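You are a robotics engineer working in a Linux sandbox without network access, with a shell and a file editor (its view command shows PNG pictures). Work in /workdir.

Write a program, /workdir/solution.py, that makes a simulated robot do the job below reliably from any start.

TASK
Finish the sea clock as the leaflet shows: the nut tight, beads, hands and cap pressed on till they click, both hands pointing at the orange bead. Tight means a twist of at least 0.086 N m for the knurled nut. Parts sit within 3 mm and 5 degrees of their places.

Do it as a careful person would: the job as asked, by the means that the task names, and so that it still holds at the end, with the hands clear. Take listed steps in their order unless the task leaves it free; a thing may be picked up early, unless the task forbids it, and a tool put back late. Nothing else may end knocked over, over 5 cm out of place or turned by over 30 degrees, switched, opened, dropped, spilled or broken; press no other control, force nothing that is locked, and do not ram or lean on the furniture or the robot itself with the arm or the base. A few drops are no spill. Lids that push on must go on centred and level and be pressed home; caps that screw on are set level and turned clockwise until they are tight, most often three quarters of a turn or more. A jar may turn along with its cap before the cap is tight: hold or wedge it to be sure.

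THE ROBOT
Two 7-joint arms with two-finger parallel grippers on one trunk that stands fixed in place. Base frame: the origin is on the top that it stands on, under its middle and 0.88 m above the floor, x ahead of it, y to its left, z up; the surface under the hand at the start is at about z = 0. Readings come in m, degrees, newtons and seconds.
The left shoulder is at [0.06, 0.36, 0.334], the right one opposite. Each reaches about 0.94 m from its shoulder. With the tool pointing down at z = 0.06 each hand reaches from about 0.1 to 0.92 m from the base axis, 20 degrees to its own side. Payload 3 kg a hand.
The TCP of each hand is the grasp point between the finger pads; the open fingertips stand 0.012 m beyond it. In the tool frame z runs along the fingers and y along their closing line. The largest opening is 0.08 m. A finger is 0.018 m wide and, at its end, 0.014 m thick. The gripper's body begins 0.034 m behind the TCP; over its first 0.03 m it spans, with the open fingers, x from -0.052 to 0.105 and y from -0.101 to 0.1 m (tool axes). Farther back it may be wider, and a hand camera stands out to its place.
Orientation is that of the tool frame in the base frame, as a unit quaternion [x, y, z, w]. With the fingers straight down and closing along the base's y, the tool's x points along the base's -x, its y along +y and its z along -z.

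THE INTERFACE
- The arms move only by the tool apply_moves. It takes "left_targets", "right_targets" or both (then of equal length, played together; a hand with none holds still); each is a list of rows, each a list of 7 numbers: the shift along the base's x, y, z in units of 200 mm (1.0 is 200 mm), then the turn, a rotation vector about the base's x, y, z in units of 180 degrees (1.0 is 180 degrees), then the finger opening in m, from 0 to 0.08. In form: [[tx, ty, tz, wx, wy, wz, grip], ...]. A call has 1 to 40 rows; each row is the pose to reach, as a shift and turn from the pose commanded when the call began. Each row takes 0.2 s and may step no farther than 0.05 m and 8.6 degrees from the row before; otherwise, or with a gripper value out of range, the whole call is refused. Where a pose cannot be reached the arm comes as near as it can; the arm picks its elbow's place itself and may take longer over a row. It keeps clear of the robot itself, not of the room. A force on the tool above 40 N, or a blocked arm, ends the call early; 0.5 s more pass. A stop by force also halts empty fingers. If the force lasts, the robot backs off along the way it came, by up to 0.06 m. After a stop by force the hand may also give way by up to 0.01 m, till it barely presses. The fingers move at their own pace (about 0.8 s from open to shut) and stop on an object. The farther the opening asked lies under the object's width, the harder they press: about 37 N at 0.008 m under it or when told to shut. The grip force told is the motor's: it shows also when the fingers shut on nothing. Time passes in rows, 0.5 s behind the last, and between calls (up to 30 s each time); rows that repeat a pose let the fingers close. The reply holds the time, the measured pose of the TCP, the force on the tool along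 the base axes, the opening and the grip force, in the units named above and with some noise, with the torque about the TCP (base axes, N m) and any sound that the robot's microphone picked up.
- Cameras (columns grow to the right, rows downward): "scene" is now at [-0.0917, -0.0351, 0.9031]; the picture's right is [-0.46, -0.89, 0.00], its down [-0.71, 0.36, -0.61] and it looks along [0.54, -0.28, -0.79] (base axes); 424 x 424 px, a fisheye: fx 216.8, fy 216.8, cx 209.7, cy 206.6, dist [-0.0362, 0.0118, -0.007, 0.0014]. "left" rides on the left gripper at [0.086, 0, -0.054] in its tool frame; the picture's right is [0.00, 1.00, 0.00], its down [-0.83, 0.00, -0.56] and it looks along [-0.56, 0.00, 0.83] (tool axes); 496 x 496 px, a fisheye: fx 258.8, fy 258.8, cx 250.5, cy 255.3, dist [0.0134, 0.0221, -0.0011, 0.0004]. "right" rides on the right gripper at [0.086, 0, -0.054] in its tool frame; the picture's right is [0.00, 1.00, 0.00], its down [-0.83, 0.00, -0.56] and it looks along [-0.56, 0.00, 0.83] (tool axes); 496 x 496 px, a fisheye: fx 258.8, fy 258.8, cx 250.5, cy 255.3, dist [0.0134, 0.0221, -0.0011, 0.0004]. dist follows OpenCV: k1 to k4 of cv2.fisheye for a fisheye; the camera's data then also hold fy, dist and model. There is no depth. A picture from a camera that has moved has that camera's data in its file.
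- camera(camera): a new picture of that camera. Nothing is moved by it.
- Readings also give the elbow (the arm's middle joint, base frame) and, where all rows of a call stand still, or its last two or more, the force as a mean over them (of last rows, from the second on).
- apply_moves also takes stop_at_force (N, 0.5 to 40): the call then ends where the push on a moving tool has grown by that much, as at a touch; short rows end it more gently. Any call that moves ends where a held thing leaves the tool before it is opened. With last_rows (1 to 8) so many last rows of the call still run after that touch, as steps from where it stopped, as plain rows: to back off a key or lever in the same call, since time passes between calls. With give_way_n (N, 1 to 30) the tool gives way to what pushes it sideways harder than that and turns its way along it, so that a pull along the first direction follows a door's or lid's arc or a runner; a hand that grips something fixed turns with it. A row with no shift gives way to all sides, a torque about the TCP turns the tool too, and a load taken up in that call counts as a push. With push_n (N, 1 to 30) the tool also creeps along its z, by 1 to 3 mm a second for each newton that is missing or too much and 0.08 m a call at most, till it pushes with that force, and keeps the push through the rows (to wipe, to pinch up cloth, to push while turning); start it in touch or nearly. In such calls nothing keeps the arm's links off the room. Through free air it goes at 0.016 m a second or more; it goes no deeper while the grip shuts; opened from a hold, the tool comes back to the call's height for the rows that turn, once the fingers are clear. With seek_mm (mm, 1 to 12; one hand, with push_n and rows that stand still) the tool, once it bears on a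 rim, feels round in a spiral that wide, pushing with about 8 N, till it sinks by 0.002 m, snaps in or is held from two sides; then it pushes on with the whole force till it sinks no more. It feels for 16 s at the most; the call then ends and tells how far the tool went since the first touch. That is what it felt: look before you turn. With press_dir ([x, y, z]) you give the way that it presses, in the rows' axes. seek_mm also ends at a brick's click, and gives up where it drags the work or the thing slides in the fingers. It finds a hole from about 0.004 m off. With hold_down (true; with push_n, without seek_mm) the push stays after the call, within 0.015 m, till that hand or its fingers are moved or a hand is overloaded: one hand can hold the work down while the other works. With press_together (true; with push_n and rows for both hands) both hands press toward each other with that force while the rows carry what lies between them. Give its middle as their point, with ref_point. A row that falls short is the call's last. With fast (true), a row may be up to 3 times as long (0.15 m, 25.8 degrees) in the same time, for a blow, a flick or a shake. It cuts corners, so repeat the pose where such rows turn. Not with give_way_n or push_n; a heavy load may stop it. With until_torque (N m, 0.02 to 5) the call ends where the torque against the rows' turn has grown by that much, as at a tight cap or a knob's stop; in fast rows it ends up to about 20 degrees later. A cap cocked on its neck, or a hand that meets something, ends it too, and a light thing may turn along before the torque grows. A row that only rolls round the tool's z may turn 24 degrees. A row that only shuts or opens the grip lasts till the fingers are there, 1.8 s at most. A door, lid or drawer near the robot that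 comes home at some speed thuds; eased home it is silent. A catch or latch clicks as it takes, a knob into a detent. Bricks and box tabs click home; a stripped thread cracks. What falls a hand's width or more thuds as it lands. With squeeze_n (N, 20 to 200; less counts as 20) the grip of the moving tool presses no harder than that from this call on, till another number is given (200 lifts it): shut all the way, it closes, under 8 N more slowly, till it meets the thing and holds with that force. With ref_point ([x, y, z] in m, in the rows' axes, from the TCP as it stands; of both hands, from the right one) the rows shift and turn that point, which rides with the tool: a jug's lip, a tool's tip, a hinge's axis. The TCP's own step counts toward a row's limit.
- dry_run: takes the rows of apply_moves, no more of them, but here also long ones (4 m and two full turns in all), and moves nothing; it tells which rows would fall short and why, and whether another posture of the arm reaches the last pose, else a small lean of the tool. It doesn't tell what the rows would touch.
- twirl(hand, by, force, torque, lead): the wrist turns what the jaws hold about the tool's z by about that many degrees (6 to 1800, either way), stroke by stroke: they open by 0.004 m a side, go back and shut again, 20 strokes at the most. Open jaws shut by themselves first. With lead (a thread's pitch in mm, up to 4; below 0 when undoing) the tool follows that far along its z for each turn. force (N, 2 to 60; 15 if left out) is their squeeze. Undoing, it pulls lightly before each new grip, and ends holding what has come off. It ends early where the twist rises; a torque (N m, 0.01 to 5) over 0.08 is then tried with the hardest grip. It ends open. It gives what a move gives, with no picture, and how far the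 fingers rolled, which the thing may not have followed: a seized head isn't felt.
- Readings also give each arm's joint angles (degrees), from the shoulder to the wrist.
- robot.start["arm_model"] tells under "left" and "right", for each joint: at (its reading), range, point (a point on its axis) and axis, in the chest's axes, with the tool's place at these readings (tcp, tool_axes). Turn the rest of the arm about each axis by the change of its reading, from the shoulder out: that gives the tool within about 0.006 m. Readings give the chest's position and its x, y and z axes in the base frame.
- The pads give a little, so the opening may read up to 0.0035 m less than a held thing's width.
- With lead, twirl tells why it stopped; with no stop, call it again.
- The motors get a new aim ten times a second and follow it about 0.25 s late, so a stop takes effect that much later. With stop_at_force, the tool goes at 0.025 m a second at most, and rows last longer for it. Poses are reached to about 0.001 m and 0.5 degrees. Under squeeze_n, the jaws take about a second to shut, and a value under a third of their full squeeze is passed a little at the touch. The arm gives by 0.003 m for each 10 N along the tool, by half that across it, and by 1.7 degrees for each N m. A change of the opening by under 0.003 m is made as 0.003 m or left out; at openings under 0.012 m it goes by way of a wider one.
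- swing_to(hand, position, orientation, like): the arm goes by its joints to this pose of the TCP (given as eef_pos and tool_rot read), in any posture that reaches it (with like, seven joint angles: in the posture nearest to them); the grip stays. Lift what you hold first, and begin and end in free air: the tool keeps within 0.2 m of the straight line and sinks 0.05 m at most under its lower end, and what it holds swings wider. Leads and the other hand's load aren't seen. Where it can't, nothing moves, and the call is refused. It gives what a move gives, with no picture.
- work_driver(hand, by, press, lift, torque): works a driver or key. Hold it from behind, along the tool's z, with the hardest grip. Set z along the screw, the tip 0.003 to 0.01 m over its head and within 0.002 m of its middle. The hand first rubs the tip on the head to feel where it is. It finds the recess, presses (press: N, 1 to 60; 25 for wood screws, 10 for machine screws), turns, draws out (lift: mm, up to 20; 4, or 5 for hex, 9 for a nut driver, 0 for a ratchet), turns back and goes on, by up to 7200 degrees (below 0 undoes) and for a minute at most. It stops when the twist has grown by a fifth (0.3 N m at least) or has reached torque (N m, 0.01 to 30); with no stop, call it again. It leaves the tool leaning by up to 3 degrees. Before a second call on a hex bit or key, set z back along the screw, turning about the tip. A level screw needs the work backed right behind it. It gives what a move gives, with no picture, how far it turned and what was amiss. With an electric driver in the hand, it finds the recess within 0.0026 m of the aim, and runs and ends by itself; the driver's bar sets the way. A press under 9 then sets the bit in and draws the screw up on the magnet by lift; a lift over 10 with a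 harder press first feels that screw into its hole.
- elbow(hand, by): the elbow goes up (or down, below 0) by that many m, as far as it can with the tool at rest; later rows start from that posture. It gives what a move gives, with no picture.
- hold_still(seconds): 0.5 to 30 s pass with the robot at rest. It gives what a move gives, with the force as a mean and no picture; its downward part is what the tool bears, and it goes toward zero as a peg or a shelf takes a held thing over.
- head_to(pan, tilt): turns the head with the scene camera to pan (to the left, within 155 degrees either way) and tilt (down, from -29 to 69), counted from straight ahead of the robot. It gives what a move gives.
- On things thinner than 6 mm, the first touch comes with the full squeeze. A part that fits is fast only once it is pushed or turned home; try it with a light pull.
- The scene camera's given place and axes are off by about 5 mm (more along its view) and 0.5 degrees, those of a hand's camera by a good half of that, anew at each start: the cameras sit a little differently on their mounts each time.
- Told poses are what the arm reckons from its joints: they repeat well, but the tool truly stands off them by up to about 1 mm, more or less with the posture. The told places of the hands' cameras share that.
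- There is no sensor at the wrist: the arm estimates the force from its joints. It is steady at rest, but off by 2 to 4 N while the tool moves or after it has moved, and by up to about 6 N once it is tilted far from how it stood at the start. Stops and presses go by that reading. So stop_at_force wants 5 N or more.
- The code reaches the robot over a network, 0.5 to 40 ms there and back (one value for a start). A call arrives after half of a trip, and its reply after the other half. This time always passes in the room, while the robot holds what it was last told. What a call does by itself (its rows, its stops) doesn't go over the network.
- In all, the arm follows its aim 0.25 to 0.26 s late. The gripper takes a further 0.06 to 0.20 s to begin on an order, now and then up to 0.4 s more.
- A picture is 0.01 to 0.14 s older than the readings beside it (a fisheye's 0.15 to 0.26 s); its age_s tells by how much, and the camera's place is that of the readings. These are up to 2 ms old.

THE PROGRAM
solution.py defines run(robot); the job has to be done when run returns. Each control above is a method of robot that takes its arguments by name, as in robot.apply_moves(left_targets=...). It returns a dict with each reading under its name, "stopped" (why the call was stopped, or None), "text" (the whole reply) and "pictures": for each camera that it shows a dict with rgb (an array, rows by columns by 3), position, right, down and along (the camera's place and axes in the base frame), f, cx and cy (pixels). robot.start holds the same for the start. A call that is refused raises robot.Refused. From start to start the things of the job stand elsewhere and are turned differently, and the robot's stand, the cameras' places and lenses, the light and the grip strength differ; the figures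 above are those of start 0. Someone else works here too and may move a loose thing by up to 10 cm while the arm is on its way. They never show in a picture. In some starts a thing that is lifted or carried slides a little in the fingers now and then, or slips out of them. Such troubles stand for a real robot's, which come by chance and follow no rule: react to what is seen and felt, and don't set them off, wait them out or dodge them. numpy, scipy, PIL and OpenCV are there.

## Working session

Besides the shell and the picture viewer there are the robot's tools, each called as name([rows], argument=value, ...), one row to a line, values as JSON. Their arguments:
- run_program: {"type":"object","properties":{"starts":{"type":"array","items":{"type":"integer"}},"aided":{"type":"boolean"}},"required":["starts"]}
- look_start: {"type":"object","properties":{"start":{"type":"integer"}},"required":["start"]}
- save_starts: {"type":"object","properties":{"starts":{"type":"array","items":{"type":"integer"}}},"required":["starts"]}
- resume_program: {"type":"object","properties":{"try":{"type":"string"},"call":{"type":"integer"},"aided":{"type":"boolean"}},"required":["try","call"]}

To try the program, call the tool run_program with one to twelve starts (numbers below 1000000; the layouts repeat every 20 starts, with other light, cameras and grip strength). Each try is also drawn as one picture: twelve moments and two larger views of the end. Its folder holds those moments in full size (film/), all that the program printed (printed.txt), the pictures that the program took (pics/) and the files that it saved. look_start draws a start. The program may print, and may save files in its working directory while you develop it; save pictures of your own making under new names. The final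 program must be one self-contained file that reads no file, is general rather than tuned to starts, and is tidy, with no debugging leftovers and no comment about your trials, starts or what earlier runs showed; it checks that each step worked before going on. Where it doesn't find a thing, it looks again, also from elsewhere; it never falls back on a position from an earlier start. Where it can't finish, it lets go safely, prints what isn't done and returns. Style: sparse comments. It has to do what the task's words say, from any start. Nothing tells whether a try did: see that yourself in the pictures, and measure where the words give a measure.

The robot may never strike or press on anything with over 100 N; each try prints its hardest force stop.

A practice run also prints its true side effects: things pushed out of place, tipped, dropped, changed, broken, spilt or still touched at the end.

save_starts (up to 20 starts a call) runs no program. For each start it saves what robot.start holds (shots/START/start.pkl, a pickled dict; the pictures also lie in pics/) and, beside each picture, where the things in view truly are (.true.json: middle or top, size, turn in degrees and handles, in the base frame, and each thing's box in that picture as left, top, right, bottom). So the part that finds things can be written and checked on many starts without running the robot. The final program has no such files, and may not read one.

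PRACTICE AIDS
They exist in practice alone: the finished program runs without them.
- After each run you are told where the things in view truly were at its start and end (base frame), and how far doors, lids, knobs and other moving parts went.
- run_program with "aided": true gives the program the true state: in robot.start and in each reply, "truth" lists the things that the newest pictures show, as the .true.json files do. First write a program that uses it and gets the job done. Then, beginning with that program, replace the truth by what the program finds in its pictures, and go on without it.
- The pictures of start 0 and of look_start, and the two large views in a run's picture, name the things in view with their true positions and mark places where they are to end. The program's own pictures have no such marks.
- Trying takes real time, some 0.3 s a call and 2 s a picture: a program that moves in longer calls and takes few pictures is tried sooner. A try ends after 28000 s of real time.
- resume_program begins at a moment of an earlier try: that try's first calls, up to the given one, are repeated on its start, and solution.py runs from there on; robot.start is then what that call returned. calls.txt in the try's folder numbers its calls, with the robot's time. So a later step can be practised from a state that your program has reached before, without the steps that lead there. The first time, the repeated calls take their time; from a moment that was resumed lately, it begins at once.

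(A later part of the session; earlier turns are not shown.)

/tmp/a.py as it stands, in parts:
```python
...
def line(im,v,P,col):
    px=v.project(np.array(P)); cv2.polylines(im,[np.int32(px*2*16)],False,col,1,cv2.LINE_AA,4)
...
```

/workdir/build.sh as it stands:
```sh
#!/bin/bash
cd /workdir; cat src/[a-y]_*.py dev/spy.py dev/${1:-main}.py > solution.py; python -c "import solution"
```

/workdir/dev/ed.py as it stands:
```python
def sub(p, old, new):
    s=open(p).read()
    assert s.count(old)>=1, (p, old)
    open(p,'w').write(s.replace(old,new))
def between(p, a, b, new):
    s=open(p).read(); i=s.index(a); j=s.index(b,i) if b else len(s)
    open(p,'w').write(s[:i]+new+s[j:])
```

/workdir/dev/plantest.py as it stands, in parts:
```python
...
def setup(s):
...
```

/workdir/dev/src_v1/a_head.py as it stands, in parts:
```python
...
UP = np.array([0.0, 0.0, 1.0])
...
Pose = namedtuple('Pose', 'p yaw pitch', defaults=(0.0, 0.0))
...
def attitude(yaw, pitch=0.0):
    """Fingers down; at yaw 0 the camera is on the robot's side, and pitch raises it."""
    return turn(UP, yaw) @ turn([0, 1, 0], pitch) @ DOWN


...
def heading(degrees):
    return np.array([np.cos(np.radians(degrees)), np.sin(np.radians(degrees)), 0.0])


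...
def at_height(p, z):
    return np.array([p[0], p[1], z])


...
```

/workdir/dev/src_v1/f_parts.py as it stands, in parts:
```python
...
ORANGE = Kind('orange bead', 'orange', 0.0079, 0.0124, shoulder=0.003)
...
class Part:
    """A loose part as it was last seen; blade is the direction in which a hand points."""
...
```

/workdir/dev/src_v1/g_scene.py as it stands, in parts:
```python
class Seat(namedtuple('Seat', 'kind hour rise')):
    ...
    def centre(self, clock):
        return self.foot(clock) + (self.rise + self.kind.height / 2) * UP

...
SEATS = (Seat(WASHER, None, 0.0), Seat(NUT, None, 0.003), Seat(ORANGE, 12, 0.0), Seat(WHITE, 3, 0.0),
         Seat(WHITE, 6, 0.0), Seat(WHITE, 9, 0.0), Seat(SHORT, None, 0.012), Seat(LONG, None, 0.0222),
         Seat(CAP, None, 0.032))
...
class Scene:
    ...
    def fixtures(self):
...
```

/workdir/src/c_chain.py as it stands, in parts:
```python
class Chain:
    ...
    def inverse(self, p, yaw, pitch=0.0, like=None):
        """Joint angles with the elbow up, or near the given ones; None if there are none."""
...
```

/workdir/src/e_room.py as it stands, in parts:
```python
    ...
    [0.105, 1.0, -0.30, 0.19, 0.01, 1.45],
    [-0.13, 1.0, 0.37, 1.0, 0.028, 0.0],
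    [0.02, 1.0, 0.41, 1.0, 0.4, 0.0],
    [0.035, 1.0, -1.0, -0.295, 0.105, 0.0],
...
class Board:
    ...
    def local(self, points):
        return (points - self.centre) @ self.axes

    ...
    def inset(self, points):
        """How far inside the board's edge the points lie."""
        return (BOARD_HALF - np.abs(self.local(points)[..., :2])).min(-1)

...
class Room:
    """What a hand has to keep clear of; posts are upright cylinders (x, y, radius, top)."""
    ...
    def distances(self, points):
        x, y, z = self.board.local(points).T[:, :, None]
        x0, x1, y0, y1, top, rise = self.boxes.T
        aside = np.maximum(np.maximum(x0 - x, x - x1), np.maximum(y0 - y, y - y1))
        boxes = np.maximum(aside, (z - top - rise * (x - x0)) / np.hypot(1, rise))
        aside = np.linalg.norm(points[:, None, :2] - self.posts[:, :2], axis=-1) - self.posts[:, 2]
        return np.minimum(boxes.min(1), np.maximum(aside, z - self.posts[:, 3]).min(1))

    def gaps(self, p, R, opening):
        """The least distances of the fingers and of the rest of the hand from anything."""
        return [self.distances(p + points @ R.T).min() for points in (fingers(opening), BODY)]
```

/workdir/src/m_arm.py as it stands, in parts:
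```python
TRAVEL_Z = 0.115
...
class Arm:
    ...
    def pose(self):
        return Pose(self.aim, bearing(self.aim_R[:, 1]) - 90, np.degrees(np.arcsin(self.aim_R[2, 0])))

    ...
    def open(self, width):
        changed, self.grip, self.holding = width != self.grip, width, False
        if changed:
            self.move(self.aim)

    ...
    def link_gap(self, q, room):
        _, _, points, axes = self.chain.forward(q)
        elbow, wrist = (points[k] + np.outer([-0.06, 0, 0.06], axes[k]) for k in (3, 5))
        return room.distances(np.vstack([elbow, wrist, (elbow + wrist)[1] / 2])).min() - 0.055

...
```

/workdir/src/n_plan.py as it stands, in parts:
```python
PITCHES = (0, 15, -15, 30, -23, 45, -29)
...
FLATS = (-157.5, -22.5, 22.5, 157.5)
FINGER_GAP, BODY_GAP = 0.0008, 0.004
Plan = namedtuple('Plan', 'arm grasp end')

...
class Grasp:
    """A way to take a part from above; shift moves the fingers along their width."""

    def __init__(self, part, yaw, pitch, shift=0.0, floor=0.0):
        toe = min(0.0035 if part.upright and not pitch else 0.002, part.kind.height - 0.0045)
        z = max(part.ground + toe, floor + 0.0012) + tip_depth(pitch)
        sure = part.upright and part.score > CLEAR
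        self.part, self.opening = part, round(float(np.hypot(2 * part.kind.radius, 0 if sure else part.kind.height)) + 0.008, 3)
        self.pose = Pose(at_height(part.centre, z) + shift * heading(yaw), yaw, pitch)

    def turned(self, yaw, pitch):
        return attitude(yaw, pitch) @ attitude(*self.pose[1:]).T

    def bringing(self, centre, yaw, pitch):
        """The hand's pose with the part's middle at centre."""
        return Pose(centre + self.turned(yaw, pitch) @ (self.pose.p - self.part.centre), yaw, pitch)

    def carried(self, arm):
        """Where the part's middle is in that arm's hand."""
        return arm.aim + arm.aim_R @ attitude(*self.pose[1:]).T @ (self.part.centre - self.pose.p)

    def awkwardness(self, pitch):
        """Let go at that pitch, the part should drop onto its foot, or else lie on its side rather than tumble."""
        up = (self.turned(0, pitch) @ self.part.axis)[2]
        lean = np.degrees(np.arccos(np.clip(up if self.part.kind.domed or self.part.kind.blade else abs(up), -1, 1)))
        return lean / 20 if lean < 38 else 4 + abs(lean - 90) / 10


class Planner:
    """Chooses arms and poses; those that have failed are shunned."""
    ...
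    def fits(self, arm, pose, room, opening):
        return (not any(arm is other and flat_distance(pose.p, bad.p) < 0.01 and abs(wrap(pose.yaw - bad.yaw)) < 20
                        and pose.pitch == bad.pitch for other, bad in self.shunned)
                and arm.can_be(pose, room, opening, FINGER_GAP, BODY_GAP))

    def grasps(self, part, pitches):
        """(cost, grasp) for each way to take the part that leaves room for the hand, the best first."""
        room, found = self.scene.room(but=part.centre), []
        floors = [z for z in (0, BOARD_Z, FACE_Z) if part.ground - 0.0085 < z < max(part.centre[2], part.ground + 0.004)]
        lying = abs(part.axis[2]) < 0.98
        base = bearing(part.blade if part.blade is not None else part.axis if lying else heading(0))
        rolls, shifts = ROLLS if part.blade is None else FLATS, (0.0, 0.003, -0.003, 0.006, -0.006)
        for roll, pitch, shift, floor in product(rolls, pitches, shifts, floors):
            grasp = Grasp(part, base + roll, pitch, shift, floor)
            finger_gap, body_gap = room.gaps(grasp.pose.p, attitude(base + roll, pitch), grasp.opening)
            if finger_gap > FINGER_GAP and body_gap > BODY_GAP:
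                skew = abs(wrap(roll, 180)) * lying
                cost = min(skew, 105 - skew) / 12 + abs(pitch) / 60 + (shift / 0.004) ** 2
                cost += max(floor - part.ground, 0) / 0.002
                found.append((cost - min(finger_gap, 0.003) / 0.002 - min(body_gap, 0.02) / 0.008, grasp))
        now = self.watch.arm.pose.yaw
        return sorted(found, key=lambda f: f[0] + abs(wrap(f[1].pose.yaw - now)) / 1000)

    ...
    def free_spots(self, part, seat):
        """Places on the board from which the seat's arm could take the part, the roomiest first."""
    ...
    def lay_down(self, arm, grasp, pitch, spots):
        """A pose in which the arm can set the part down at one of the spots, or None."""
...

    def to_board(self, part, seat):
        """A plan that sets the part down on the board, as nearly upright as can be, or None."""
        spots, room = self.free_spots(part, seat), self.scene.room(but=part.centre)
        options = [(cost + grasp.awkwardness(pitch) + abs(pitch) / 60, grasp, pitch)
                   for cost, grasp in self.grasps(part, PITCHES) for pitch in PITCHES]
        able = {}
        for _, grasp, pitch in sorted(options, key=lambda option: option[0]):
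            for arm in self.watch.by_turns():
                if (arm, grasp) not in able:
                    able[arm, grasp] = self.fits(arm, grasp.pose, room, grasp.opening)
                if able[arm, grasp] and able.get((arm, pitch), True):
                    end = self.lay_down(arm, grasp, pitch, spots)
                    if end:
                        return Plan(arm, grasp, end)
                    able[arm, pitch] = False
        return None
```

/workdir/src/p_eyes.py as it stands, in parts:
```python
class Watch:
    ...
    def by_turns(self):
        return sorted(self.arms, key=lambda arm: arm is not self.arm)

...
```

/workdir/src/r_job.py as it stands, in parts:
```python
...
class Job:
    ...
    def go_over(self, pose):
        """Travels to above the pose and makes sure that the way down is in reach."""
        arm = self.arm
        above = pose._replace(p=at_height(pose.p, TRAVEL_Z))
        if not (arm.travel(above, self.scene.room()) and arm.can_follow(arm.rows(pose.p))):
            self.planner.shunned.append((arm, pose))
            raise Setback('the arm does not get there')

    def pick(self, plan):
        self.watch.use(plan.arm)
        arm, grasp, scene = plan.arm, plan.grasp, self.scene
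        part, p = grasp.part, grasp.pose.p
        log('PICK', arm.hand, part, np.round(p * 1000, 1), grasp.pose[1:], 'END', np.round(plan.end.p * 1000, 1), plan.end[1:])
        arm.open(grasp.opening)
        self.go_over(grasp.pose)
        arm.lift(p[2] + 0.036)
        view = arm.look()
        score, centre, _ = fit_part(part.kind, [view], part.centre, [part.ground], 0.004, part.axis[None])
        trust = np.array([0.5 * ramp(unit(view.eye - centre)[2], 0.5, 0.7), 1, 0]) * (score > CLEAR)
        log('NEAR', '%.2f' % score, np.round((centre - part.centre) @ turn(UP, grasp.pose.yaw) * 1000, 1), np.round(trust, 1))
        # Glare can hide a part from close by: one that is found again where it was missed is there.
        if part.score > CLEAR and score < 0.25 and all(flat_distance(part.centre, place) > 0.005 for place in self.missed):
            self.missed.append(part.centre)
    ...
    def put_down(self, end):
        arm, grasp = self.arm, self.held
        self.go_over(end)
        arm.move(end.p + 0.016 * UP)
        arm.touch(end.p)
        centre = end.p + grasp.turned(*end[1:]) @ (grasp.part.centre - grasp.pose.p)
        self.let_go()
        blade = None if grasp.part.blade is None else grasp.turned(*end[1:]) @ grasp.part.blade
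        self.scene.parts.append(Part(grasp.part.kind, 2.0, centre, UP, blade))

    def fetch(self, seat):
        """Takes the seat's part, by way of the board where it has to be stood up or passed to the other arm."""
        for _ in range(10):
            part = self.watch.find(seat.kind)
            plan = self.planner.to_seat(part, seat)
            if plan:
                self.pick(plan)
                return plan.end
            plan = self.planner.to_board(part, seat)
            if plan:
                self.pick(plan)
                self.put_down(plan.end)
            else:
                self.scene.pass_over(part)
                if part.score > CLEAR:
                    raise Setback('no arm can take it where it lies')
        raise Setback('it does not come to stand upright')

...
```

```bash
cd /workdir && cat runs/0[45]*/log.txt runs/06*/log.txt 2>/dev/null | grep '^SEAT' | python3 -c "
import sys,collections
d=collections.defaultdict(list)
for l in sys.stdin:
    p=l.split(); d[p[1]].append(float(p[-2]))
for k,v in d.items():
    v.sort(); print(k,len(v),'low:',[x for x in v if x<0.6], 'median',v[len(v)//2])
"; cat src/f_parts.py
```

```text
washer 45 low: [0.06, 0.06, 0.06, 0.07] median 0.72
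nut 93 low: [0.11, 0.13, 0.13, 0.46, 0.47, 0.48, 0.48, 0.48, 0.49, 0.49, 0.49, 0.49, 0.49, 0.49, 0.5, 0.5, 0.5, 0.5, 0.5, 0.51, 0.51, 0.51, 0.51, 0.51, 0.52, 0.52, 0.52, 0.52, 0.52, 0.53, 0.53, 0.53, 0.53, 0.53, 0.54, 0.54, 0.54, 0.55, 0.55, 0.55, 0.55, 0.55, 0.55, 0.55, 0.55, 0.56, 0.56, 0.56, 0.56, 0.56, 0.56, 0.56, 0.56, 0.56, 0.56, 0.56, 0.56, 0.56, 0.56, 0.56, 0.56, 0.57, 0.57, 0.57, 0.57, 0.57, 0.57, 0.57, 0.57, 0.57, 0.57, 0.57, 0.58, 0.58, 0.58, 0.58, 0.58, 0.58, 0.59, 0.59, 0.59, 0.59, 0.59, 0.59, 0.59] median 0.56
orange 50 low: [0.05, 0.05, 0.05, 0.05, 0.07, 0.09, 0.1, 0.12] median 0.87
white 128 low: [0.08, 0.16, 0.16, 0.46, 0.47, 0.49, 0.5, 0.52, 0.52, 0.52, 0.53, 0.53, 0.53, 0.55, 0.56, 0.57, 0.59] median 0.88
short 57 low: [0.02, 0.02, 0.04, 0.04, 0.07, 0.07, 0.09, 0.1, 0.11] median 0.72
long 49 low: [0.0, 0.0, 0.0, 0.0, 0.0, 0.0] median 0.76
cap 41 low: [] median 0.84


class Kind:
    """A sort of round part, by its profile; a mirror-like one shows its colour only where it reflects the ceiling."""

    def __init__(self, name, colour, radius, height, shoulder=0.0, blade=0.0, mirror=False):
        self.name, self.colour, self.radius, self.height = name, colour, radius, height
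        self.domed, self.blade, self.mirror = shoulder > 0, blade, mirror
        arc = np.linspace(0, np.pi / 2, 7)
        self.r = np.r_[radius, radius, radius - shoulder * (1 - np.cos(arc))]
        self.h = np.r_[-height / 2, -height / 2, height / 2 - shoulder * (1 - np.sin(arc))]
        self.slope = np.r_[-np.pi / 2, 0, arc]

    def outline(self, axis, sight, across):
        """Points round the part's picture, as complex numbers."""
        side = unit(np.cross(axis, sight + 1e-6))
        turns = np.linspace(0, 2 * np.pi, 48, endpoint=False)[:, None, None]
        radial = np.cos(turns) * side + np.sin(turns) * np.cross(axis, side)
        points = self.r[:, None] * radial + self.h[:, None] * axis
        if self.mirror:
            normals = np.cos(self.slope)[:, None] * radial + np.sin(self.slope)[:, None] * axis
            facing = normals @ sight
            points = points[(facing < 0) & (sight[2] - 2 * facing * normals[..., 2] > -0.2)]
        z = (points @ across / (1 + points @ sight / 0.16)).ravel()
        hull = cv2.convexHull(np.float32(np.c_[z.real, z.imag] * 1e3), returnPoints=False).ravel()
        z = z[np.r_[hull, hull[0]]]
        run = np.r_[0, np.cumsum(np.abs(np.diff(z)))]
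        return np.interp(np.linspace(0, run[-1], 48, endpoint=False), run, z)

    def depth(self, axes):
        """How far the part's middle stands over what it lies on."""
        up = np.asarray(axes)[..., 2:]
        return (self.r * np.sqrt(np.clip(1 - up ** 2, 0, 1)) - self.h * up).max(-1)


WASHER = Kind('washer', 'black', 0.0112, 0.003)
NUT = Kind('nut', 'brass', 0.0121, 0.009)
ORANGE = Kind('orange bead', 'orange', 0.0079, 0.0124, shoulder=0.003)
WHITE = Kind('white bead', 'pale', 0.0075, 0.0124, shoulder=0.003)
SHORT = Kind('short hand', 'black', 0.0076, 0.009, blade=0.046)
LONG = Kind('long hand', 'red', 0.0076, 0.009, blade=0.07)
CAP = Kind('cap', 'pale', 0.0066, 0.012, shoulder=0.003, mirror=True)
BLADE_DROP = 0.0035


class Patch:
    """What a view shows round a point, redrawn square to the line of sight, to be matched with a part along some axes."""
    STEP = 0.0003

    def __init__(self, view, kind, axes, centre, half):
        self.kind, self.axes, self.centre, self.sight = kind, axes, centre, unit(centre - view.eye)
        self.range = np.linalg.norm(centre - view.eye)
        self.margin = 1.4 * self.range / view.f[0]
        right = unit(np.cross(self.sight, view.R[:, 1]))
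        down = np.cross(self.sight, right)
        self.across = right + 1j * down
        flat = grid([0, 0, 0], half, half, self.STEP)
        points = centre + flat[..., 1:2] * right + flat[..., :1] * down
        self.rgb = view.sample(points)
        self.alike, self.light = view.sample(points, view.alike(kind.colour)), tones(blur(self.rgb, 1.2))[..., 2]
        gy, gx = np.gradient(self.light - blur(self.light, 6), self.STEP * 1000)
        self.edges = (gx + 1j * gy) ** 2 / (cv2.dilate(gx ** 2 + gy ** 2, np.ones((5, 5))) + 0.025 ** 2)
        self.outlines = np.array([kind.outline(axis, self.sight, self.across) for axis in axes])
        self.normals = 1j * np.exp(1j * np.angle(np.roll(self.outlines, 1, axis=1) - np.roll(self.outlines, -1, axis=1)))

    def at(self, image, z):
        middle = len(image) // 2
        i, j = (np.clip(np.rint(v / self.STEP).astype(int) + middle, 0, 2 * middle) for v in (z.imag, z.real))
        return image[i, j]

    def score(self, centres, slack=1):
        """How well the colours follow the part's outline, and whether its hole and streaks are where they should be."""
        scale = self.range / (self.range + (centres - self.centre) @ self.sight)[..., None]
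        middle = ((centres - self.centre) @ self.across)[..., None] * scale
        outline, normals = middle + self.outlines * scale, self.normals
        inside, outside = (self.at(self.alike, outline + s * self.margin * normals) for s in (-slack, slack))
        edges = (self.at(self.edges, outline) * normals.conj() ** 2).real
        score = (inside - outside + 0.5 * inside * outside * edges).mean(-1)
        facing, along = self.axes @ self.sight, (self.axes @ self.across)[:, None]
        spin = np.exp(1j * np.angle(along))
        if self.kind.domed:
            end = middle - np.sign(facing)[:, None] * along * self.kind.height / 2
            flanks = self.at(self.light, end + spin * [0.004j, -0.004j]).min(-1)
            hole = flanks - self.at(self.light, end + spin * [0, 0.0019j, -0.0019j]).min(-1)
            hole = np.clip(hole - 0.35, -0.1 - 0.25 * (facing > 0.7), 0.4)
            score = score + 0.5 * hole * np.sign(facing) * ramp(np.abs(facing), 0.2, 0.45)
        if self.kind.mirror:
            core = 0.45 * outline[..., ::3] + 0.55 * outline.mean(-1, keepdims=True)
            streaks = -(self.at(self.edges, core) * spin.conj() ** 2).real.mean(-1)
            score = score + 0.45 * (streaks - 0.22) * (1 - self.axes[:, 2] ** 2)
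        return score


def tilted(tilt, azimuth):
    return np.sin(np.radians(tilt)) * heading(azimuth) + np.cos(np.radians(tilt)) * UP


# On level ground a part stands, or lies on its side or its shoulder; against an edge it may lean any way.
STEADY = np.array([UP, -UP] + [tilted(t, a) for t in (90, 108) for a in range(0, 360, 15)])
ANY_WAY = np.vstack([STEADY, [tilted(t, a) for t in (25, 45, 65, 135) for a in range(0, 360, 20)]])


def fit_part(kind, views, guess, grounds, reach, axes=ANY_WAY):
    """The (score, middle, axis) that best explain the views, for a part that lies on one of the ground heights."""
    start = at_height(guess, np.mean(grounds) + kind.height / 2)
    patches = [Patch(view, kind, axes, start, reach + kind.radius + 0.006 + np.ptp(grounds) / 2) for view in views]
    places = np.concatenate([grid(at_height(guess, z), reach, reach, 0.001).reshape(-1, 3) for z in grounds])
    centres = places[:, None] + kind.depth(axes)[:, None] * UP
    coarse = sum(patch.score(centres) for patch in patches).argmax(0)
    nudges = grid([0, 0, 0], 0.0012, 0.0012, 0.0003).reshape(-1, 1, 3)
    centres = centres[coarse, np.arange(len(axes))] + nudges
    scores = np.array([patch.score(centres) for patch in patches]) - 2e4 * (nudges ** 2).sum(-1)
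    steady = np.abs(np.sin(2 * np.arccos(axes[:, 2]))) < 0.1
    total = scores.max(1).mean(0) - 0.04 * ~steady
    k = total.argmax()
    weights = np.exp(100 * (scores[..., k] - scores[..., k].max(1, keepdims=True)))
    return total[k], (weights / weights.sum(1, keepdims=True)).mean(0) @ centres[:, k], axes[k]


def fit_on_pin(kind, view, foot, rises):
    """The (score, rise) that best explain the view, for a part that is threaded on the pin at foot."""
    centres = foot + (rises[:, None] + kind.height / 2) * UP
    patch = Patch(view, kind, UP[None], centres.mean(0), np.ptp(rises) / 2 + kind.radius + 0.008)
    scores = np.mean([patch.score(centres, slack) for slack in (1, 2, 3)], axis=0)
    return scores.max(), np.average(rises, weights=np.exp(40 * (scores - scores.max())))


def fit_blade(kind, views, root, slopes=(0,), pointings=range(0, 360, 3)):
    """The (score, direction) of a hand's blade, which starts near root and rises by one of the slopes."""
    stations, across = np.linspace(0.011, kind.blade - 0.005, 20), np.linspace(-0.009, 0.009, 19)
    profile = (1 - (across / 0.0037) ** 2) * np.exp(-0.5 * (across / 0.0037) ** 2)
    profile = (profile - profile.mean()) / 3.8

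    def score(way, shift):
        points = root + stations[:, None, None] * way + (across[:, None] + shift) * unit(np.cross(way, UP))
        return np.mean([view.sample(points, view.alike(kind.colour)) @ profile for view in views])

    slope, pointing = max(product(slopes, pointings), key=lambda c: score(tilted(90 - c[0], c[1]), 0))
    ways = [tilted(90 - slope, pointing + d) for d in np.arange(-4, 4.1, 0.5)]
    way, shift = max(product(ways, np.linspace(-0.0012, 0.0012, 7)), key=lambda c: score(*c) - 5e3 * c[1] ** 2)
    return score(way, shift), way


class Part:
    """A loose part as it was last seen; blade is the direction in which a hand points."""

    def __init__(self, kind, score, centre, axis=UP, blade=None):
        self.kind, self.score, self.centre, self.axis, self.blade = kind, score, centre, axis, blade
        self.upright, self.ground = axis[2] > 0.98, centre[2] - kind.depth(axis)

    def along_blade(self):
        if self.blade is None:
            return np.zeros((0, 3))
        return self.centre - BLADE_DROP * self.axis + np.arange(0.012, self.kind.blade, 0.004)[:, None] * self.blade

    def posts(self):
        body = [*self.centre[:2], self.kind.radius + 0.002 * (not self.upright), 2 * self.centre[2] - self.ground]
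        return [body] + [[x, y, 0.004, z + 0.003] for x, y, z in self.along_blade()]
```

```bash
cd /workdir && ./build.sh && cat dev/lib.py | head -60 && cat src/c_chain.py && (time python dev/wheremap.py 12 l new)
```

```text
import glob, pickle, sys, os, time
for f in sorted(glob.glob('/workdir/src/[a-y]_*.py')): exec(compile(open(f).read(), f, 'exec'))
def log(*a): pass
np.set_printoptions(suppress=True, precision=4, linewidth=200)
def save(n, im): cv2.imwrite(n, cv2.cvtColor(np.clip(im,0,255).astype(np.uint8), cv2.COLOR_RGB2BGR) if im.ndim == 3 else np.clip(im,0,255).astype(np.uint8))
def tile(ims, cols):
    h=max(i.shape[0] for i in ims); w=max(i.shape[1] for i in ims)
    rows=(len(ims)+cols-1)//cols
    M=np.zeros((rows*h,cols*w,3),np.uint8)
    for k,i in enumerate(ims):
        if i.ndim==2: i=np.dstack([i]*3)
        M[(k//cols)*h:(k//cols)*h+i.shape[0],(k%cols)*w:(k%cols)*w+i.shape[1]]=np.clip(i,0,255)
    return M
def label(im, t, col=(255,255,0)):
    im=np.ascontiguousarray(np.clip(im,0,255).astype(np.uint8))
    if im.ndim==2: im=np.dstack([im]*3)
    cv2.putText(im,str(t),(2,12),cv2.FONT_HERSHEY_SIMPLEX,0.4,col,1); return im
def load(run): return pickle.load(open(glob.glob(f'/workdir/runs/{run}*/views.pkl')[0],'rb'))
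def truth(v):
    t=v['truth']; return t['things'] if isinstance(t,dict) else t
def views(run):
    L=load(run); meta=L[-1]; out=[]
    for p in L[:-1]:
        st=p['state']; h=p['hand']; hid=np.array(st[h+'_eef_pos'])+fingers(st[h+'_grip_width'])@Rotation.from_quat(st[h+'_tool_rot']).as_matrix().T
        v=View(p,np.r_[meta.get(p['hand'],np.zeros(6)),0][:7],np.split(hid,2)); v.tag=p['tag']; v.pic=p; v.hand=p['hand']; out.append(v)
    return out,meta
def start_truth(s):
    import json
    seen={}
    for cam in ('scene','left','right'):
        for t in json.load(open(f'/workdir/shots/{s%20}/pics/000_{cam}.true.json'))['things']:
            if any(k in t['name'] for k in ('washer','nut',' hand','cap','bead')) and 'centre' in t: seen[(t['name'],tuple(t['centre']))]=t
    return list(seen.values())
def crop(v,p,n=70,zoom=3.5):
    c=v.project(np.array(p,float))
    if not (0<c[0]<496 and 0<c[1]<496): return None
    return cv2.resize(cv2.getRectSubPix(v.rgb,(n,n),tuple(map(float,c)))[::-1,::-1],None,fx=zoom,fy=zoom,interpolation=cv2.INTER_CUBIC)
def draw_fit(v, shape, centre, axis, half=0.017, zoom=2, alike=False):
    p=Patch(v,shape,np.array(axis)[None],centre,half); z=p.outlines[0]/Patch.STEP+len(p.rgb)//2*(1+1j)
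    im=np.ascontiguousarray(np.clip(cv2.resize(np.dstack([p.alike*255]*3) if alike else p.rgb*1.25,None,fx=zoom,fy=zoom),0,255).astype(np.uint8))
    for q in z: cv2.circle(im,(int((q.real+.5)*zoom),int((q.imag+.5)*zoom)),1,(0,255,0),-1)
    return im
def tilt_of(axis): return round(float(np.degrees(np.arccos(np.clip(axis[2],-1,1)))))
KIND={'white hour bead':WHITE,'orange hour bead':ORANGE,'spindle cap':CAP,'washer':WASHER,'short hand':SHORT,'long hand':LONG,'knurled nut':NUT}
def hub(t):
    c=np.array(t['centre'])
    return c - heading(t['yaw'] + 90) * (t['size'][1] / 2 - 0.008) if 'hand' in t['name'] else c
Part.__str__ = lambda p: '%s %.2f %s T%d%s%s' % (p.kind.name, p.score, np.round(p.centre * 1000, 1).tolist(), np.degrees(np.arccos(np.clip(p.axis[2], -1, 1))), '' if p.upright else ' az %d' % bearing(p.axis), '' if p.blade is None else ' pt %.1f' % bearing(p.blade))
def pics(run):
    """Views from the pics folder and the log; each has .n (call number), .k (index), .hand."""
    import json, re
    d=glob.glob(f'/workdir/runs/{run}')[0]; L=open(d+'/log.txt').read().split('\n'); mounts={}; w={'l':.08,'r':.08}; cams=[]; last='r'
    for l in L:
        m=re.match(r'\s+#(\d+) camera (\w) (\d+)',l)
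        if m: cams.append((int(m[1]),m[2],w[m[2]])); last=m[2]
        m=re.match(r'\s+#\d+ \w+ (\w) .* w ([\d.]+)',l)
        if m: w[m[1]]=float(m[2])/1000
        if l.startswith('CALIB'):
            x=[float(t) for t in re.findall(r'-?\d+\.?\d*',l)]; mounts[last]=np.r_[np.array(x[4:7])/1000,np.radians(x[7:10]),x[10]/1000]
    F=sorted((f for f in glob.glob(d+'/pics/*.png') if not os.path.basename(f).startswith('000_')),key=lambda f:int(os.path.basename(f).split('_')[0]))


class Chain:
    """Kinematics of one arm, from the robot's own arm model."""

    def __init__(self, start, hand):
        model, chest = start['arm_model'][hand], np.array(start['chest position'])
        self.at = np.array(model['at'])
        self.low, self.high = np.array(model['range']).T
        self.points = np.array(model['point']) + chest
        self.axes = np.array([a / np.linalg.norm(a) for a in np.array(model['axis'])])
        self.tcp = np.array(model['tcp']) + chest
        self.tool = np.array(model['tool_axes']).T
        self.shoulder = self.points[0]
        self.sense = np.sign(self.axes[0][2])

    def forward(self, q):
        R, t, points, axes = np.eye(3), np.zeros(3), [], []
        for p, a, d in zip(self.points, self.axes, q - self.at):
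            points.append(R @ p + t)
            axes.append(R @ a)
            Q = turn(a, d)
            t, R = t + R @ (p - Q @ p), R @ Q
        return R @ self.tcp + t, R @ self.tool, np.array(points), np.array(axes)

    def inverse(self, p, yaw, pitch=0.0, like=None):
        """Joint angles with the elbow up, or near the given ones; None if there are none."""
        R = attitude(yaw, pitch)
        out = p - 0.21 * R[:, 2] - self.shoulder
        swing, far = bearing(out), np.hypot(out[0], out[1])
        middle = (self.low[6] + self.high[6]) / 2
        roll = middle + wrap(self.sense * (swing - yaw) - middle)
        q = np.array([self.sense * swing, 150 * far - 58, 0, 195 - 130 * far, 0, 45, roll] if like is None else like)
        rest, keep = q.copy(), np.diag([0.004, 0, 0.02, 0, 0.006, 0, 0])
        for step in range(40):
            tcp, tool, points, axes = self.forward(q)
            miss = np.r_[p - tcp, 0.3 * cv2.Rodrigues(R @ tool.T)[0].ravel()]
            if step > 8 and np.abs(miss).max() < 2e-4:
                return q
            J = np.vstack([np.cross(axes, tcp - points).T, 0.3 * axes.T])
            pull = keep @ keep * (step < 8)
            dq = np.linalg.solve(J.T @ J + pull + 1e-4 * np.eye(7), J.T @ miss - pull @ np.radians(q - rest))
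            q = np.clip(q + np.clip(np.degrees(dq), -20, 20), self.low + 1.5, self.high - 1.5)
        return None
       43  41  39  37  35  33  31  29  27  25  23  21  19  17
 0.19   #   #   #   X?  X   X   X   #   #   #   #   #   #   # 
 0.17   #   #   #   X   X   X   X   #   #   #   #   #   #   # 
 0.15   #   #   #   X   X   X   X   #   #   #   #   #   #   # 
 0.13   #   #   #   X   X   X   X   #   #   #   #   #   #   # 
 0.11   #   #   #   X   X   X   X   X   X   #   #   X   #   # 
 0.09   #   #   # -23 -15   X   X -15 -23 -29 -29 -29 -23  30 
 0.07   #   #   # -23  30  15   . -29  30 -29 -29 -23 -23 -23 
 0.05   #   #   # -23 -23 -23   .  30 -23   b   b   b   b   b 
 0.03   #   #   # -23 -15  15   . -23 -15   b   b   b   b   b 
 0.01   #   #   # -23 -15   . -15   .   .   b   b   b   b   b 
-0.01   #   #   #  30  30  30  30   .   .   b   b   b   b   b 
-0.03   #   X   X   X  30  30  30  15  15   b   b   b   b   b 
-0.05   #   X   X   X   X  30  30 -15 -23   b   b   b   b   b 
-0.07   #   X   X   X   X  30   X -23 -23   b   b   b   b   b 
-0.09   #   X   X   X   X -29   X  45 -29 -29 -23 -15   .   . 
-0.11   #   X?  X   X   X   X   X   X   X -29 -23  30  30  30 
-0.13   X?  X?  X   X   #   #   #   #   X   X -29 -23 -15   . 
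-0.15   X?  X   #   #   #   #   #   #   #   #   X -29 -23 -15 
-0.17   X?  #   #   #   #   #   #   #   #   #   #   X  45  45 
-0.19   X?  #   #   #   #   #   #   #   #   #   #   X  45  45 
real	2m54.910s
user	2m55.032s
sys	0m0.056s
```

View /workdir/runs/062_start412/film.png

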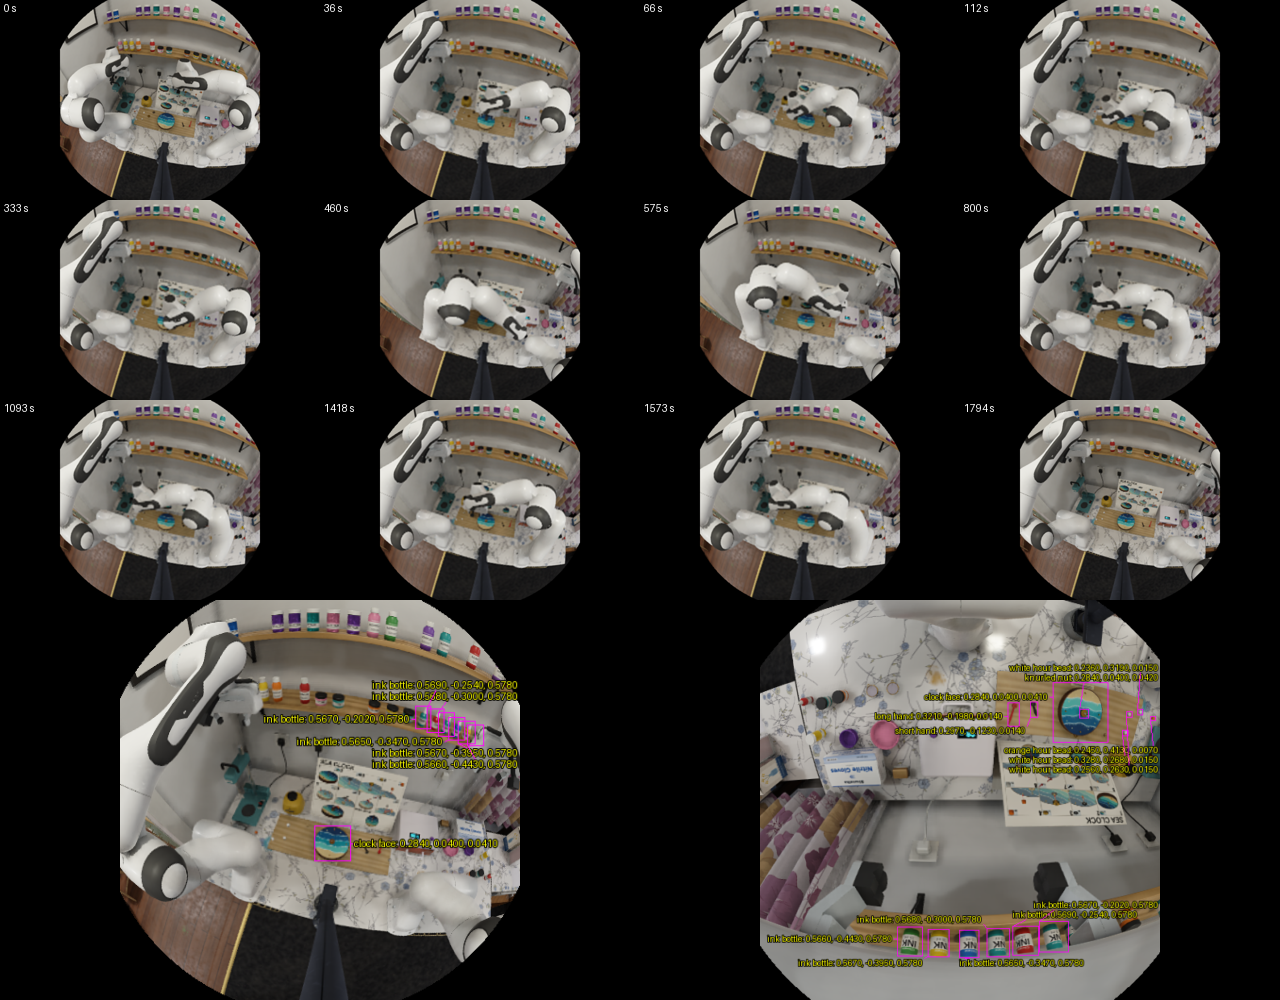

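```bash
cd /workdir && cat > dev/cloth.py <<'E'
import sys; sys.path.insert(0,'/workdir/dev')
from plantest import *
for s in range(20):
    W,sc=setup(s)
    print(s,np.round(sc.board.centre[:2]*1000),round(sc.board.yaw,1),len(sc.parts),[(p.kind.name,np.round(sc.board.local(p.centre)*1000).astype(int).tolist()) for p in sc.parts if sc.board.inset(p.centre)<0.004])
E
python dev/cloth.py
```

```text
0 [284. -10.] 0.0 9 [('orange bead', [67, 299, 6])]
1 [284. -10.] 0.0 9 [('orange bead', [13, 316, 6])]
2 [284. -10.] 0.0 9 [('cap', [-20, -287, 15]), ('orange bead', [83, 300, 6])]
3 [284.  40.] 0.0 9 []
4 [284. -10.] 0.0 9 [('cap', [-107, -294, 6]), ('orange bead', [24, 299, 6])]
5 [279.  -4.] 0.0 9 [('cap', [-43, -288, 15])]
6 [284. -10.] 0.0 9 [('cap', [-111, -274, 6])]
7 [244.  -4.] -2.0 9 [('white bead', [-58, 287, 15])]
8 [284. -10.] 0.0 9 [('short hand', [-103, -142, 13]), ('white bead', [-34, 325, 6])]
9 [284. -60.] 0.0 9 []
10 [284. 290.] 0.0 9 [('short hand', [-99, -144, 13]), ('white bead', [-113, 280, 6])]
11 [284. -10.] 0.0 9 [('short hand', [-112, -127, 13]), ('orange bead', [77, 303, 6])]
12 [284.  40.] 0.0 9 [('cap', [-23, -287, 15]), ('orange bead', [33, 325, 6])]
13 [284. -10.] 0.0 9 [('orange bead', [58, 286, 15])]
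14 [276. -10.] 0.0 9 []
15 [284. -10.] 0.0 9 [('white bead', [-108, 169, 6])]
16 [284. -10.] 0.0 9 [('white bead', [-114, 235, 6])]
17 [277.  53.] 1.0 9 [('cap', [-99, -203, 15])]
18 [284. -10.] 0.0 8 [('orange bead', [48, 300, 6])]
19 [255.   2.] 0.0 9 []
```

```bash
cd /workdir && cp -r src dev/src_v3 && python - <<'E'
import sys; sys.path.insert(0,'dev')
from ed import *
p='src/n_plan.py'
sub(p,'''    """A way to take a part from above; shift moves the fingers along their width."""

    def __init__(self, part, yaw, pitch, shift=0.0, floor=0.0):''','''    """A way to take a part from above; shift moves the fingers along their width, rake along their closing line."""

    def __init__(self, part, yaw, pitch, shift=0.0, floor=0.0, rake=0.0):''')
sub(p,'''        self.pose = Pose(at_height(part.centre, z) + shift * heading(yaw), yaw, pitch)
''','''        p = at_height(part.centre, z) + shift * heading(yaw)
        self.hold, self.gape = part.centre - p, min(self.opening + 2 * abs(rake), 0.08)
        self.pose = Pose(p + np.sign(rake) * (self.gape - self.opening) / 2 * heading(yaw + 90), yaw, pitch)
''')
sub(p,"return Pose(centre + self.turned(yaw, pitch) @ (self.pose.p - self.part.centre), yaw, pitch)","return Pose(centre - self.turned(yaw, pitch) @ self.hold, yaw, pitch)")
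sub(p,"@ attitude(*self.pose[1:]).T @ (self.part.centre - self.pose.p)","@ attitude(*self.pose[1:]).T @ self.hold")
sub(p,"def grasps(self, part, pitches):","def grasps(self, part, pitches, rakes=(0.0,)):")
sub(p,'''        for roll, pitch, shift, floor in product(rolls, pitches, shifts, floors):
            grasp = Grasp(part, base + roll, pitch, shift, floor)
            finger_gap, body_gap = room.gaps(grasp.pose.p, attitude(base + roll, pitch), grasp.opening)
''','''        for roll, pitch, shift, floor, rake in product(rolls, pitches, shifts, floors, rakes):
            grasp = Grasp(part, base + roll, pitch, shift, floor, rake)
            finger_gap, body_gap = np.min([room.gaps(grasp.pose.p, attitude(base + roll, pitch), width)
                                           for width in np.arange(grasp.gape, grasp.opening - 1e-6, -0.02)], axis=0)
''')
sub(p,"cost += max(floor - part.ground, 0) / 0.002","cost += max(floor - part.ground, 0) / 0.002 + abs(rake) / 0.02")
between(p,'''    def to_board(self, part, seat):''',None,'''    def to_board(self, part, seat, rakes=(0.0,)):
        """A plan that sets the part down on the board, as nearly upright as can be, or None."""
        spots, room = self.free_spots(part, seat), self.scene.room(but=part.centre)
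        options = [(cost + grasp.awkwardness(pitch) + abs(pitch) / 60, grasp, pitch)
                   for cost, grasp in self.grasps(part, PITCHES, rakes) for pitch in PITCHES]
        able = {}
        for _, grasp, pitch in sorted(options, key=lambda option: option[0]):
            for arm in self.watch.by_turns():
                if (arm, grasp) not in able:
                    able[arm, grasp] = self.fits(arm, grasp.pose, room, grasp.gape)
                if able[arm, grasp] and able.get((arm, pitch), True):
                    end = self.lay_down(arm, grasp, pitch, spots)
                    if end:
                        return Plan(arm, grasp, end)
                    able[arm, pitch] = False
        return None
''')
sub(p,"FINGER_GAP, BODY_GAP = 0.0008, 0.004\n","# In a tight corner the hand stands off the part by one of these, and a finger draws it in.\nRAKES = (0.014, -0.014, 0.028, -0.028)\nFINGER_GAP, BODY_GAP = 0.0008, 0.004\n")
p='src/r_job.py'
sub(p,"        arm.open(grasp.opening)\n        self.go_over(grasp.pose)","        arm.open(grasp.gape)\n        self.go_over(grasp.pose)")
sub(p,"@ (grasp.part.centre - grasp.pose.p)","@ grasp.hold")
sub(p,"plan = self.planner.to_board(part, seat)\n","plan = self.planner.to_board(part, seat) or self.planner.to_board(part, seat, RAKES)\n")
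p='src/e_room.py'
sub(p,"    [-0.13, 1.0, 0.37, 1.0, 0.028, 0.0],\n","    [-0.012, 1.0, 0.378, 1.0, 0.028, 0.0],\n    [-0.125, 1.0, 0.412, 1.0, 0.028, 0.0],\n")
E
cat > dev/dest.py <<'E'
import sys; sys.path.insert(0,'/workdir/dev')
from plantest import *
rng=np.random.default_rng(int(sys.argv[1])); N=int(sys.argv[2])
for s in map(int,sys.argv[3:]):
    W,sc=setup(s); P=Planner(W); B=sc.board; allp=list(sc.parts)
    for q in [p for p in allp if B.inset(p.centre)<0]:
        out=[]
        for k in range(200):
            if len(out)>=N: break
            p=at_height(q.centre+rng.uniform(0.05,0.1)*heading(rng.uniform(0,360)),0)
            if B.inset(p)>-0.008: continue
            sc.parts=[x for x in allp if x is not q]
            if Room(B,sc.fixtures()).distances(at_height(p,0.009)[None])[0]<=0.0085: continue
            az=heading(rng.uniform(0,360))
            part=Part(q.kind,1,at_height(p,q.kind.height/2),UP,az) if q.kind.blade else Part(q.kind,1,at_height(p,q.kind.radius),az)
            sc.parts.append(part); room=sc.room(but=part.centre); res='X'
            for name,rakes in (('.',(0.0,)),('r',RAKES)):
                G=P.grasps(part,PITCHES,rakes)
                if any(P.fits(a,g.pose,room,g.gape) for c,g in G[::max(1,len(G)//400)] for a in W.arms): res=name; break
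            out.append(res if res=='.' else '%s(%d,%d)'%(res,*np.round(B.local(p)[:2]*1000)))
        print(s,q.kind.name,' '.join(out),flush=True)
E
export OMP_NUM_THREADS=1 OPENBLAS_NUM_THREADS=1; (timeout 560 python dev/dest.py 1 6 0 1 2 4 6 8 > /tmp/d1.txt &  timeout 560 python dev/dest.py 2 6 10 11 12 15 16 18 > /tmp/d2.txt; wait); cat /tmp/d1.txt /tmp/d2.txt
```

```text
0 orange bead . . . . r(124,349) X(160,323)
1 orange bead . . . . . .
2 orange bead . . X(142,361) . . .
4 cap X(-92,-391) . X(-187,-237) r(-178,-235) . X(-102,-393)
4 orange bead . X(99,307) . X(119,309) . .
6 cap . X(-59,-335) . . X(-83,-368) X(-25,-309)
8 short hand . . . . . .
8 white bead . . X(-80,400) X(-71,384) . .
10 white bead . . . . . .
11 short hand . . . X(-152,-212) . .
11 orange bead X(130,316) . . X(132,310) . .
12 orange bead . r(108,345) . . r(109,328) .
15 white bead . . . . . .
16 white bead . r(-175,248) X(-111,332) . . .
18 orange bead . . . r(103,328) . .
```

```bash
cd /workdir && cat > dev/t412.py <<'E'
import sys; sys.path.insert(0,'/workdir/dev')
from plantest import *
W,sc=setup(12); P=Planner(W); B=sc.board
sc.parts=[x for x in sc.parts if x.kind is not ORANGE]; sc.to_do=sc.to_do[2:]
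for az in (0,45,90,135):
    part=Part(ORANGE,1,np.array([0.245,0.413,0.0079]),heading(az)); sc.parts.append(part)
    t=time.time(); plan=P.to_board(part,SEATS[2]); t1=time.time()-t
    plan=plan or P.to_board(part,SEATS[2],RAKES)
    print(az,plan and (plan.arm.hand,plan.grasp.pose,plan.grasp.gape,plan.end,sc.room(but=part.centre).gaps(plan.grasp.pose.p,attitude(*plan.grasp.pose[1:]),plan.grasp.gape)),round(t1),round(time.time()-t))
    sc.parts.remove(part)
E
export OMP_NUM_THREADS=1; python dev/t412.py
```

```text
0 None 3 31
45 None 3 30
90 None 3 30
135 None 3 31
```

```bash
cd /workdir && cat > dev/t412.py <<'E'
import sys; sys.path.insert(0,'/workdir/dev')
from plantest import *
W,sc=setup(12); P=Planner(W); B=sc.board
sc.parts=[x for x in sc.parts if x.kind is not ORANGE]; sc.to_do=sc.to_do[2:]
part=Part(ORANGE,1,np.array([0.245,0.413,0.0079]),heading(0)); sc.parts.append(part); room=sc.room(but=part.centre)
for pitch in (0,15,30,45,-15,-29):
  for rake in (0,0.028,-0.028):
    row=''
    for yaw in range(-180,180,10):
        g=Grasp(part,yaw,pitch,0,0,rake); f,b=room.gaps(g.pose.p,attitude(yaw,pitch),g.gape)
        c='f' if f<FINGER_GAP else 'b' if b<BODY_GAP else ''
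        if not c:
            for arm in W.arms:
                qs=[arm.chain.inverse(at_height(g.pose.p,z),yaw,pitch) for z in (g.pose.p[2],TRAVEL_Z)]
                c+='-' if qs[0] is None else '^' if qs[1] is None else 'k' if min(arm.link_gap(q,room) for q in qs)<0 else arm.hand[0].upper()
        row+='%-3s'%c
    print('%3d %6.3f'%(pitch,rake),row)
print(' '*10,''.join('%-3d'%(y//10) for y in range(-180,180,10)))
print(W.arms[0].chain.low,W.arms[0].chain.high)
E
export OMP_NUM_THREADS=1; python dev/t412.py
```

```text
  0  0.000 k- k- b  b  b  b  b  b  b  f  f  f  f  f  b  b  b  b  b  b  b  b  b  k- k- b  b  f  f  f  f  f  b  b  b  k- 
  0  0.028 k- k- k- b  b  b  b  b  b  f  f  f  f  f  f  f  f  f  f  f  f  f  f  f  f  b  b  f  f  f  f  f  b  b  b  k- 
  0 -0.028 f  f  f  f  f  f  f  b  b  f  f  f  f  f  b  b  b  b  b  b  b  b  k- k- k- b  b  f  f  f  f  f  f  f  f  f  
 15  0.000 b  b  b  b  b  b  b  b  f  f  f  f  f  f  b  b  b  b  b  b  b  b  b  b  b  b  f  f  f  f  f  f  f  b  b  b  
 15  0.028 b  b  b  b  b  b  b  b  b  f  f  f  f  f  f  f  f  f  f  f  f  f  f  f  f  b  f  f  f  f  f  f  f  b  b  b  
 15 -0.028 f  f  f  f  f  f  f  f  f  f  f  f  f  f  b  b  b  b  b  b  b  b  b  b  b  b  b  f  f  f  f  f  f  f  f  f  
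 30  0.000 f  b  b  b  b  b  b  f  f  f  f  f  f  f  f  f  f  f  f  f  f  f  f  f  b  f  f  f  f  f  f  f  f  f  f  f  
 30  0.028 f  b  b  b  b  b  b  b  b  f  f  f  f  f  f  f  f  f  f  f  f  f  f  f  f  f  f  f  f  f  f  f  f  f  f  f  
 30 -0.028 f  f  f  f  f  f  f  f  f  f  f  f  f  f  f  f  f  f  f  f  f  f  f  f  b  b  f  f  f  f  f  f  f  f  f  f  
 45  0.000 f  b  b  b  b  b  b  f  f  f  f  f  f  f  f  f  f  f  f  f  f  f  f  f  f  f  f  f  f  f  f  f  f  f  f  f  
 45  0.028 f  f  b  b  b  b  b  b  b  f  f  f  f  f  f  f  f  f  f  f  f  f  f  f  f  f  f  f  f  f  f  f  f  f  f  f  
 45 -0.028 f  f  f  f  f  f  f  f  f  f  f  f  f  f  f  f  f  f  f  f  f  f  f  f  f  f  f  f  f  f  f  f  f  f  f  f  
-15  0.000 b  b  b  b  b  b  b  b  f  f  f  f  f  f  f  b  b  b  b  b  b  b  b  b  b  b  f  f  f  f  f  f  b  b  b  b  
-15  0.028 b  b  b  b  b  b  b  b  b  f  f  f  f  f  f  f  f  f  f  f  f  f  f  f  f  f  f  f  f  f  f  f  b  b  b  b  
-15 -0.028 f  f  f  f  f  f  f  b  f  f  f  f  f  f  f  b  b  b  b  b  b  b  b  k- b  b  b  f  f  f  f  f  f  f  f  f  
-29  0.000 f  f  f  f  f  f  b  f  f  f  f  f  f  f  f  f  f  f  f  b  b  b  b  b  b  f  f  f  f  f  f  f  f  f  f  b  
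-29  0.028 f  f  f  f  f  f  b  b  f  f  f  f  f  f  f  f  f  f  f  f  f  f  f  f  f  f  f  f  f  f  f  f  f  f  f  b  
-29 -0.028 f  f  f  f  f  f  f  f  f  f  f  f  f  f  f  f  f  f  f  b  b  b  b  b  b  b  b  f  f  f  f  f  f  f  f  f  
           -18-17-16-15-14-13-12-11-10-9 -8 -7 -6 -5 -4 -3 -2 -1 0  1  2  3  4  5  6  7  8  9  10 11 12 13 14 15 16 17 
[-164.  -99. -164.    6. -164.  -33. -209.] [164.  99. 164. 174. 164. 179. 119.]
```

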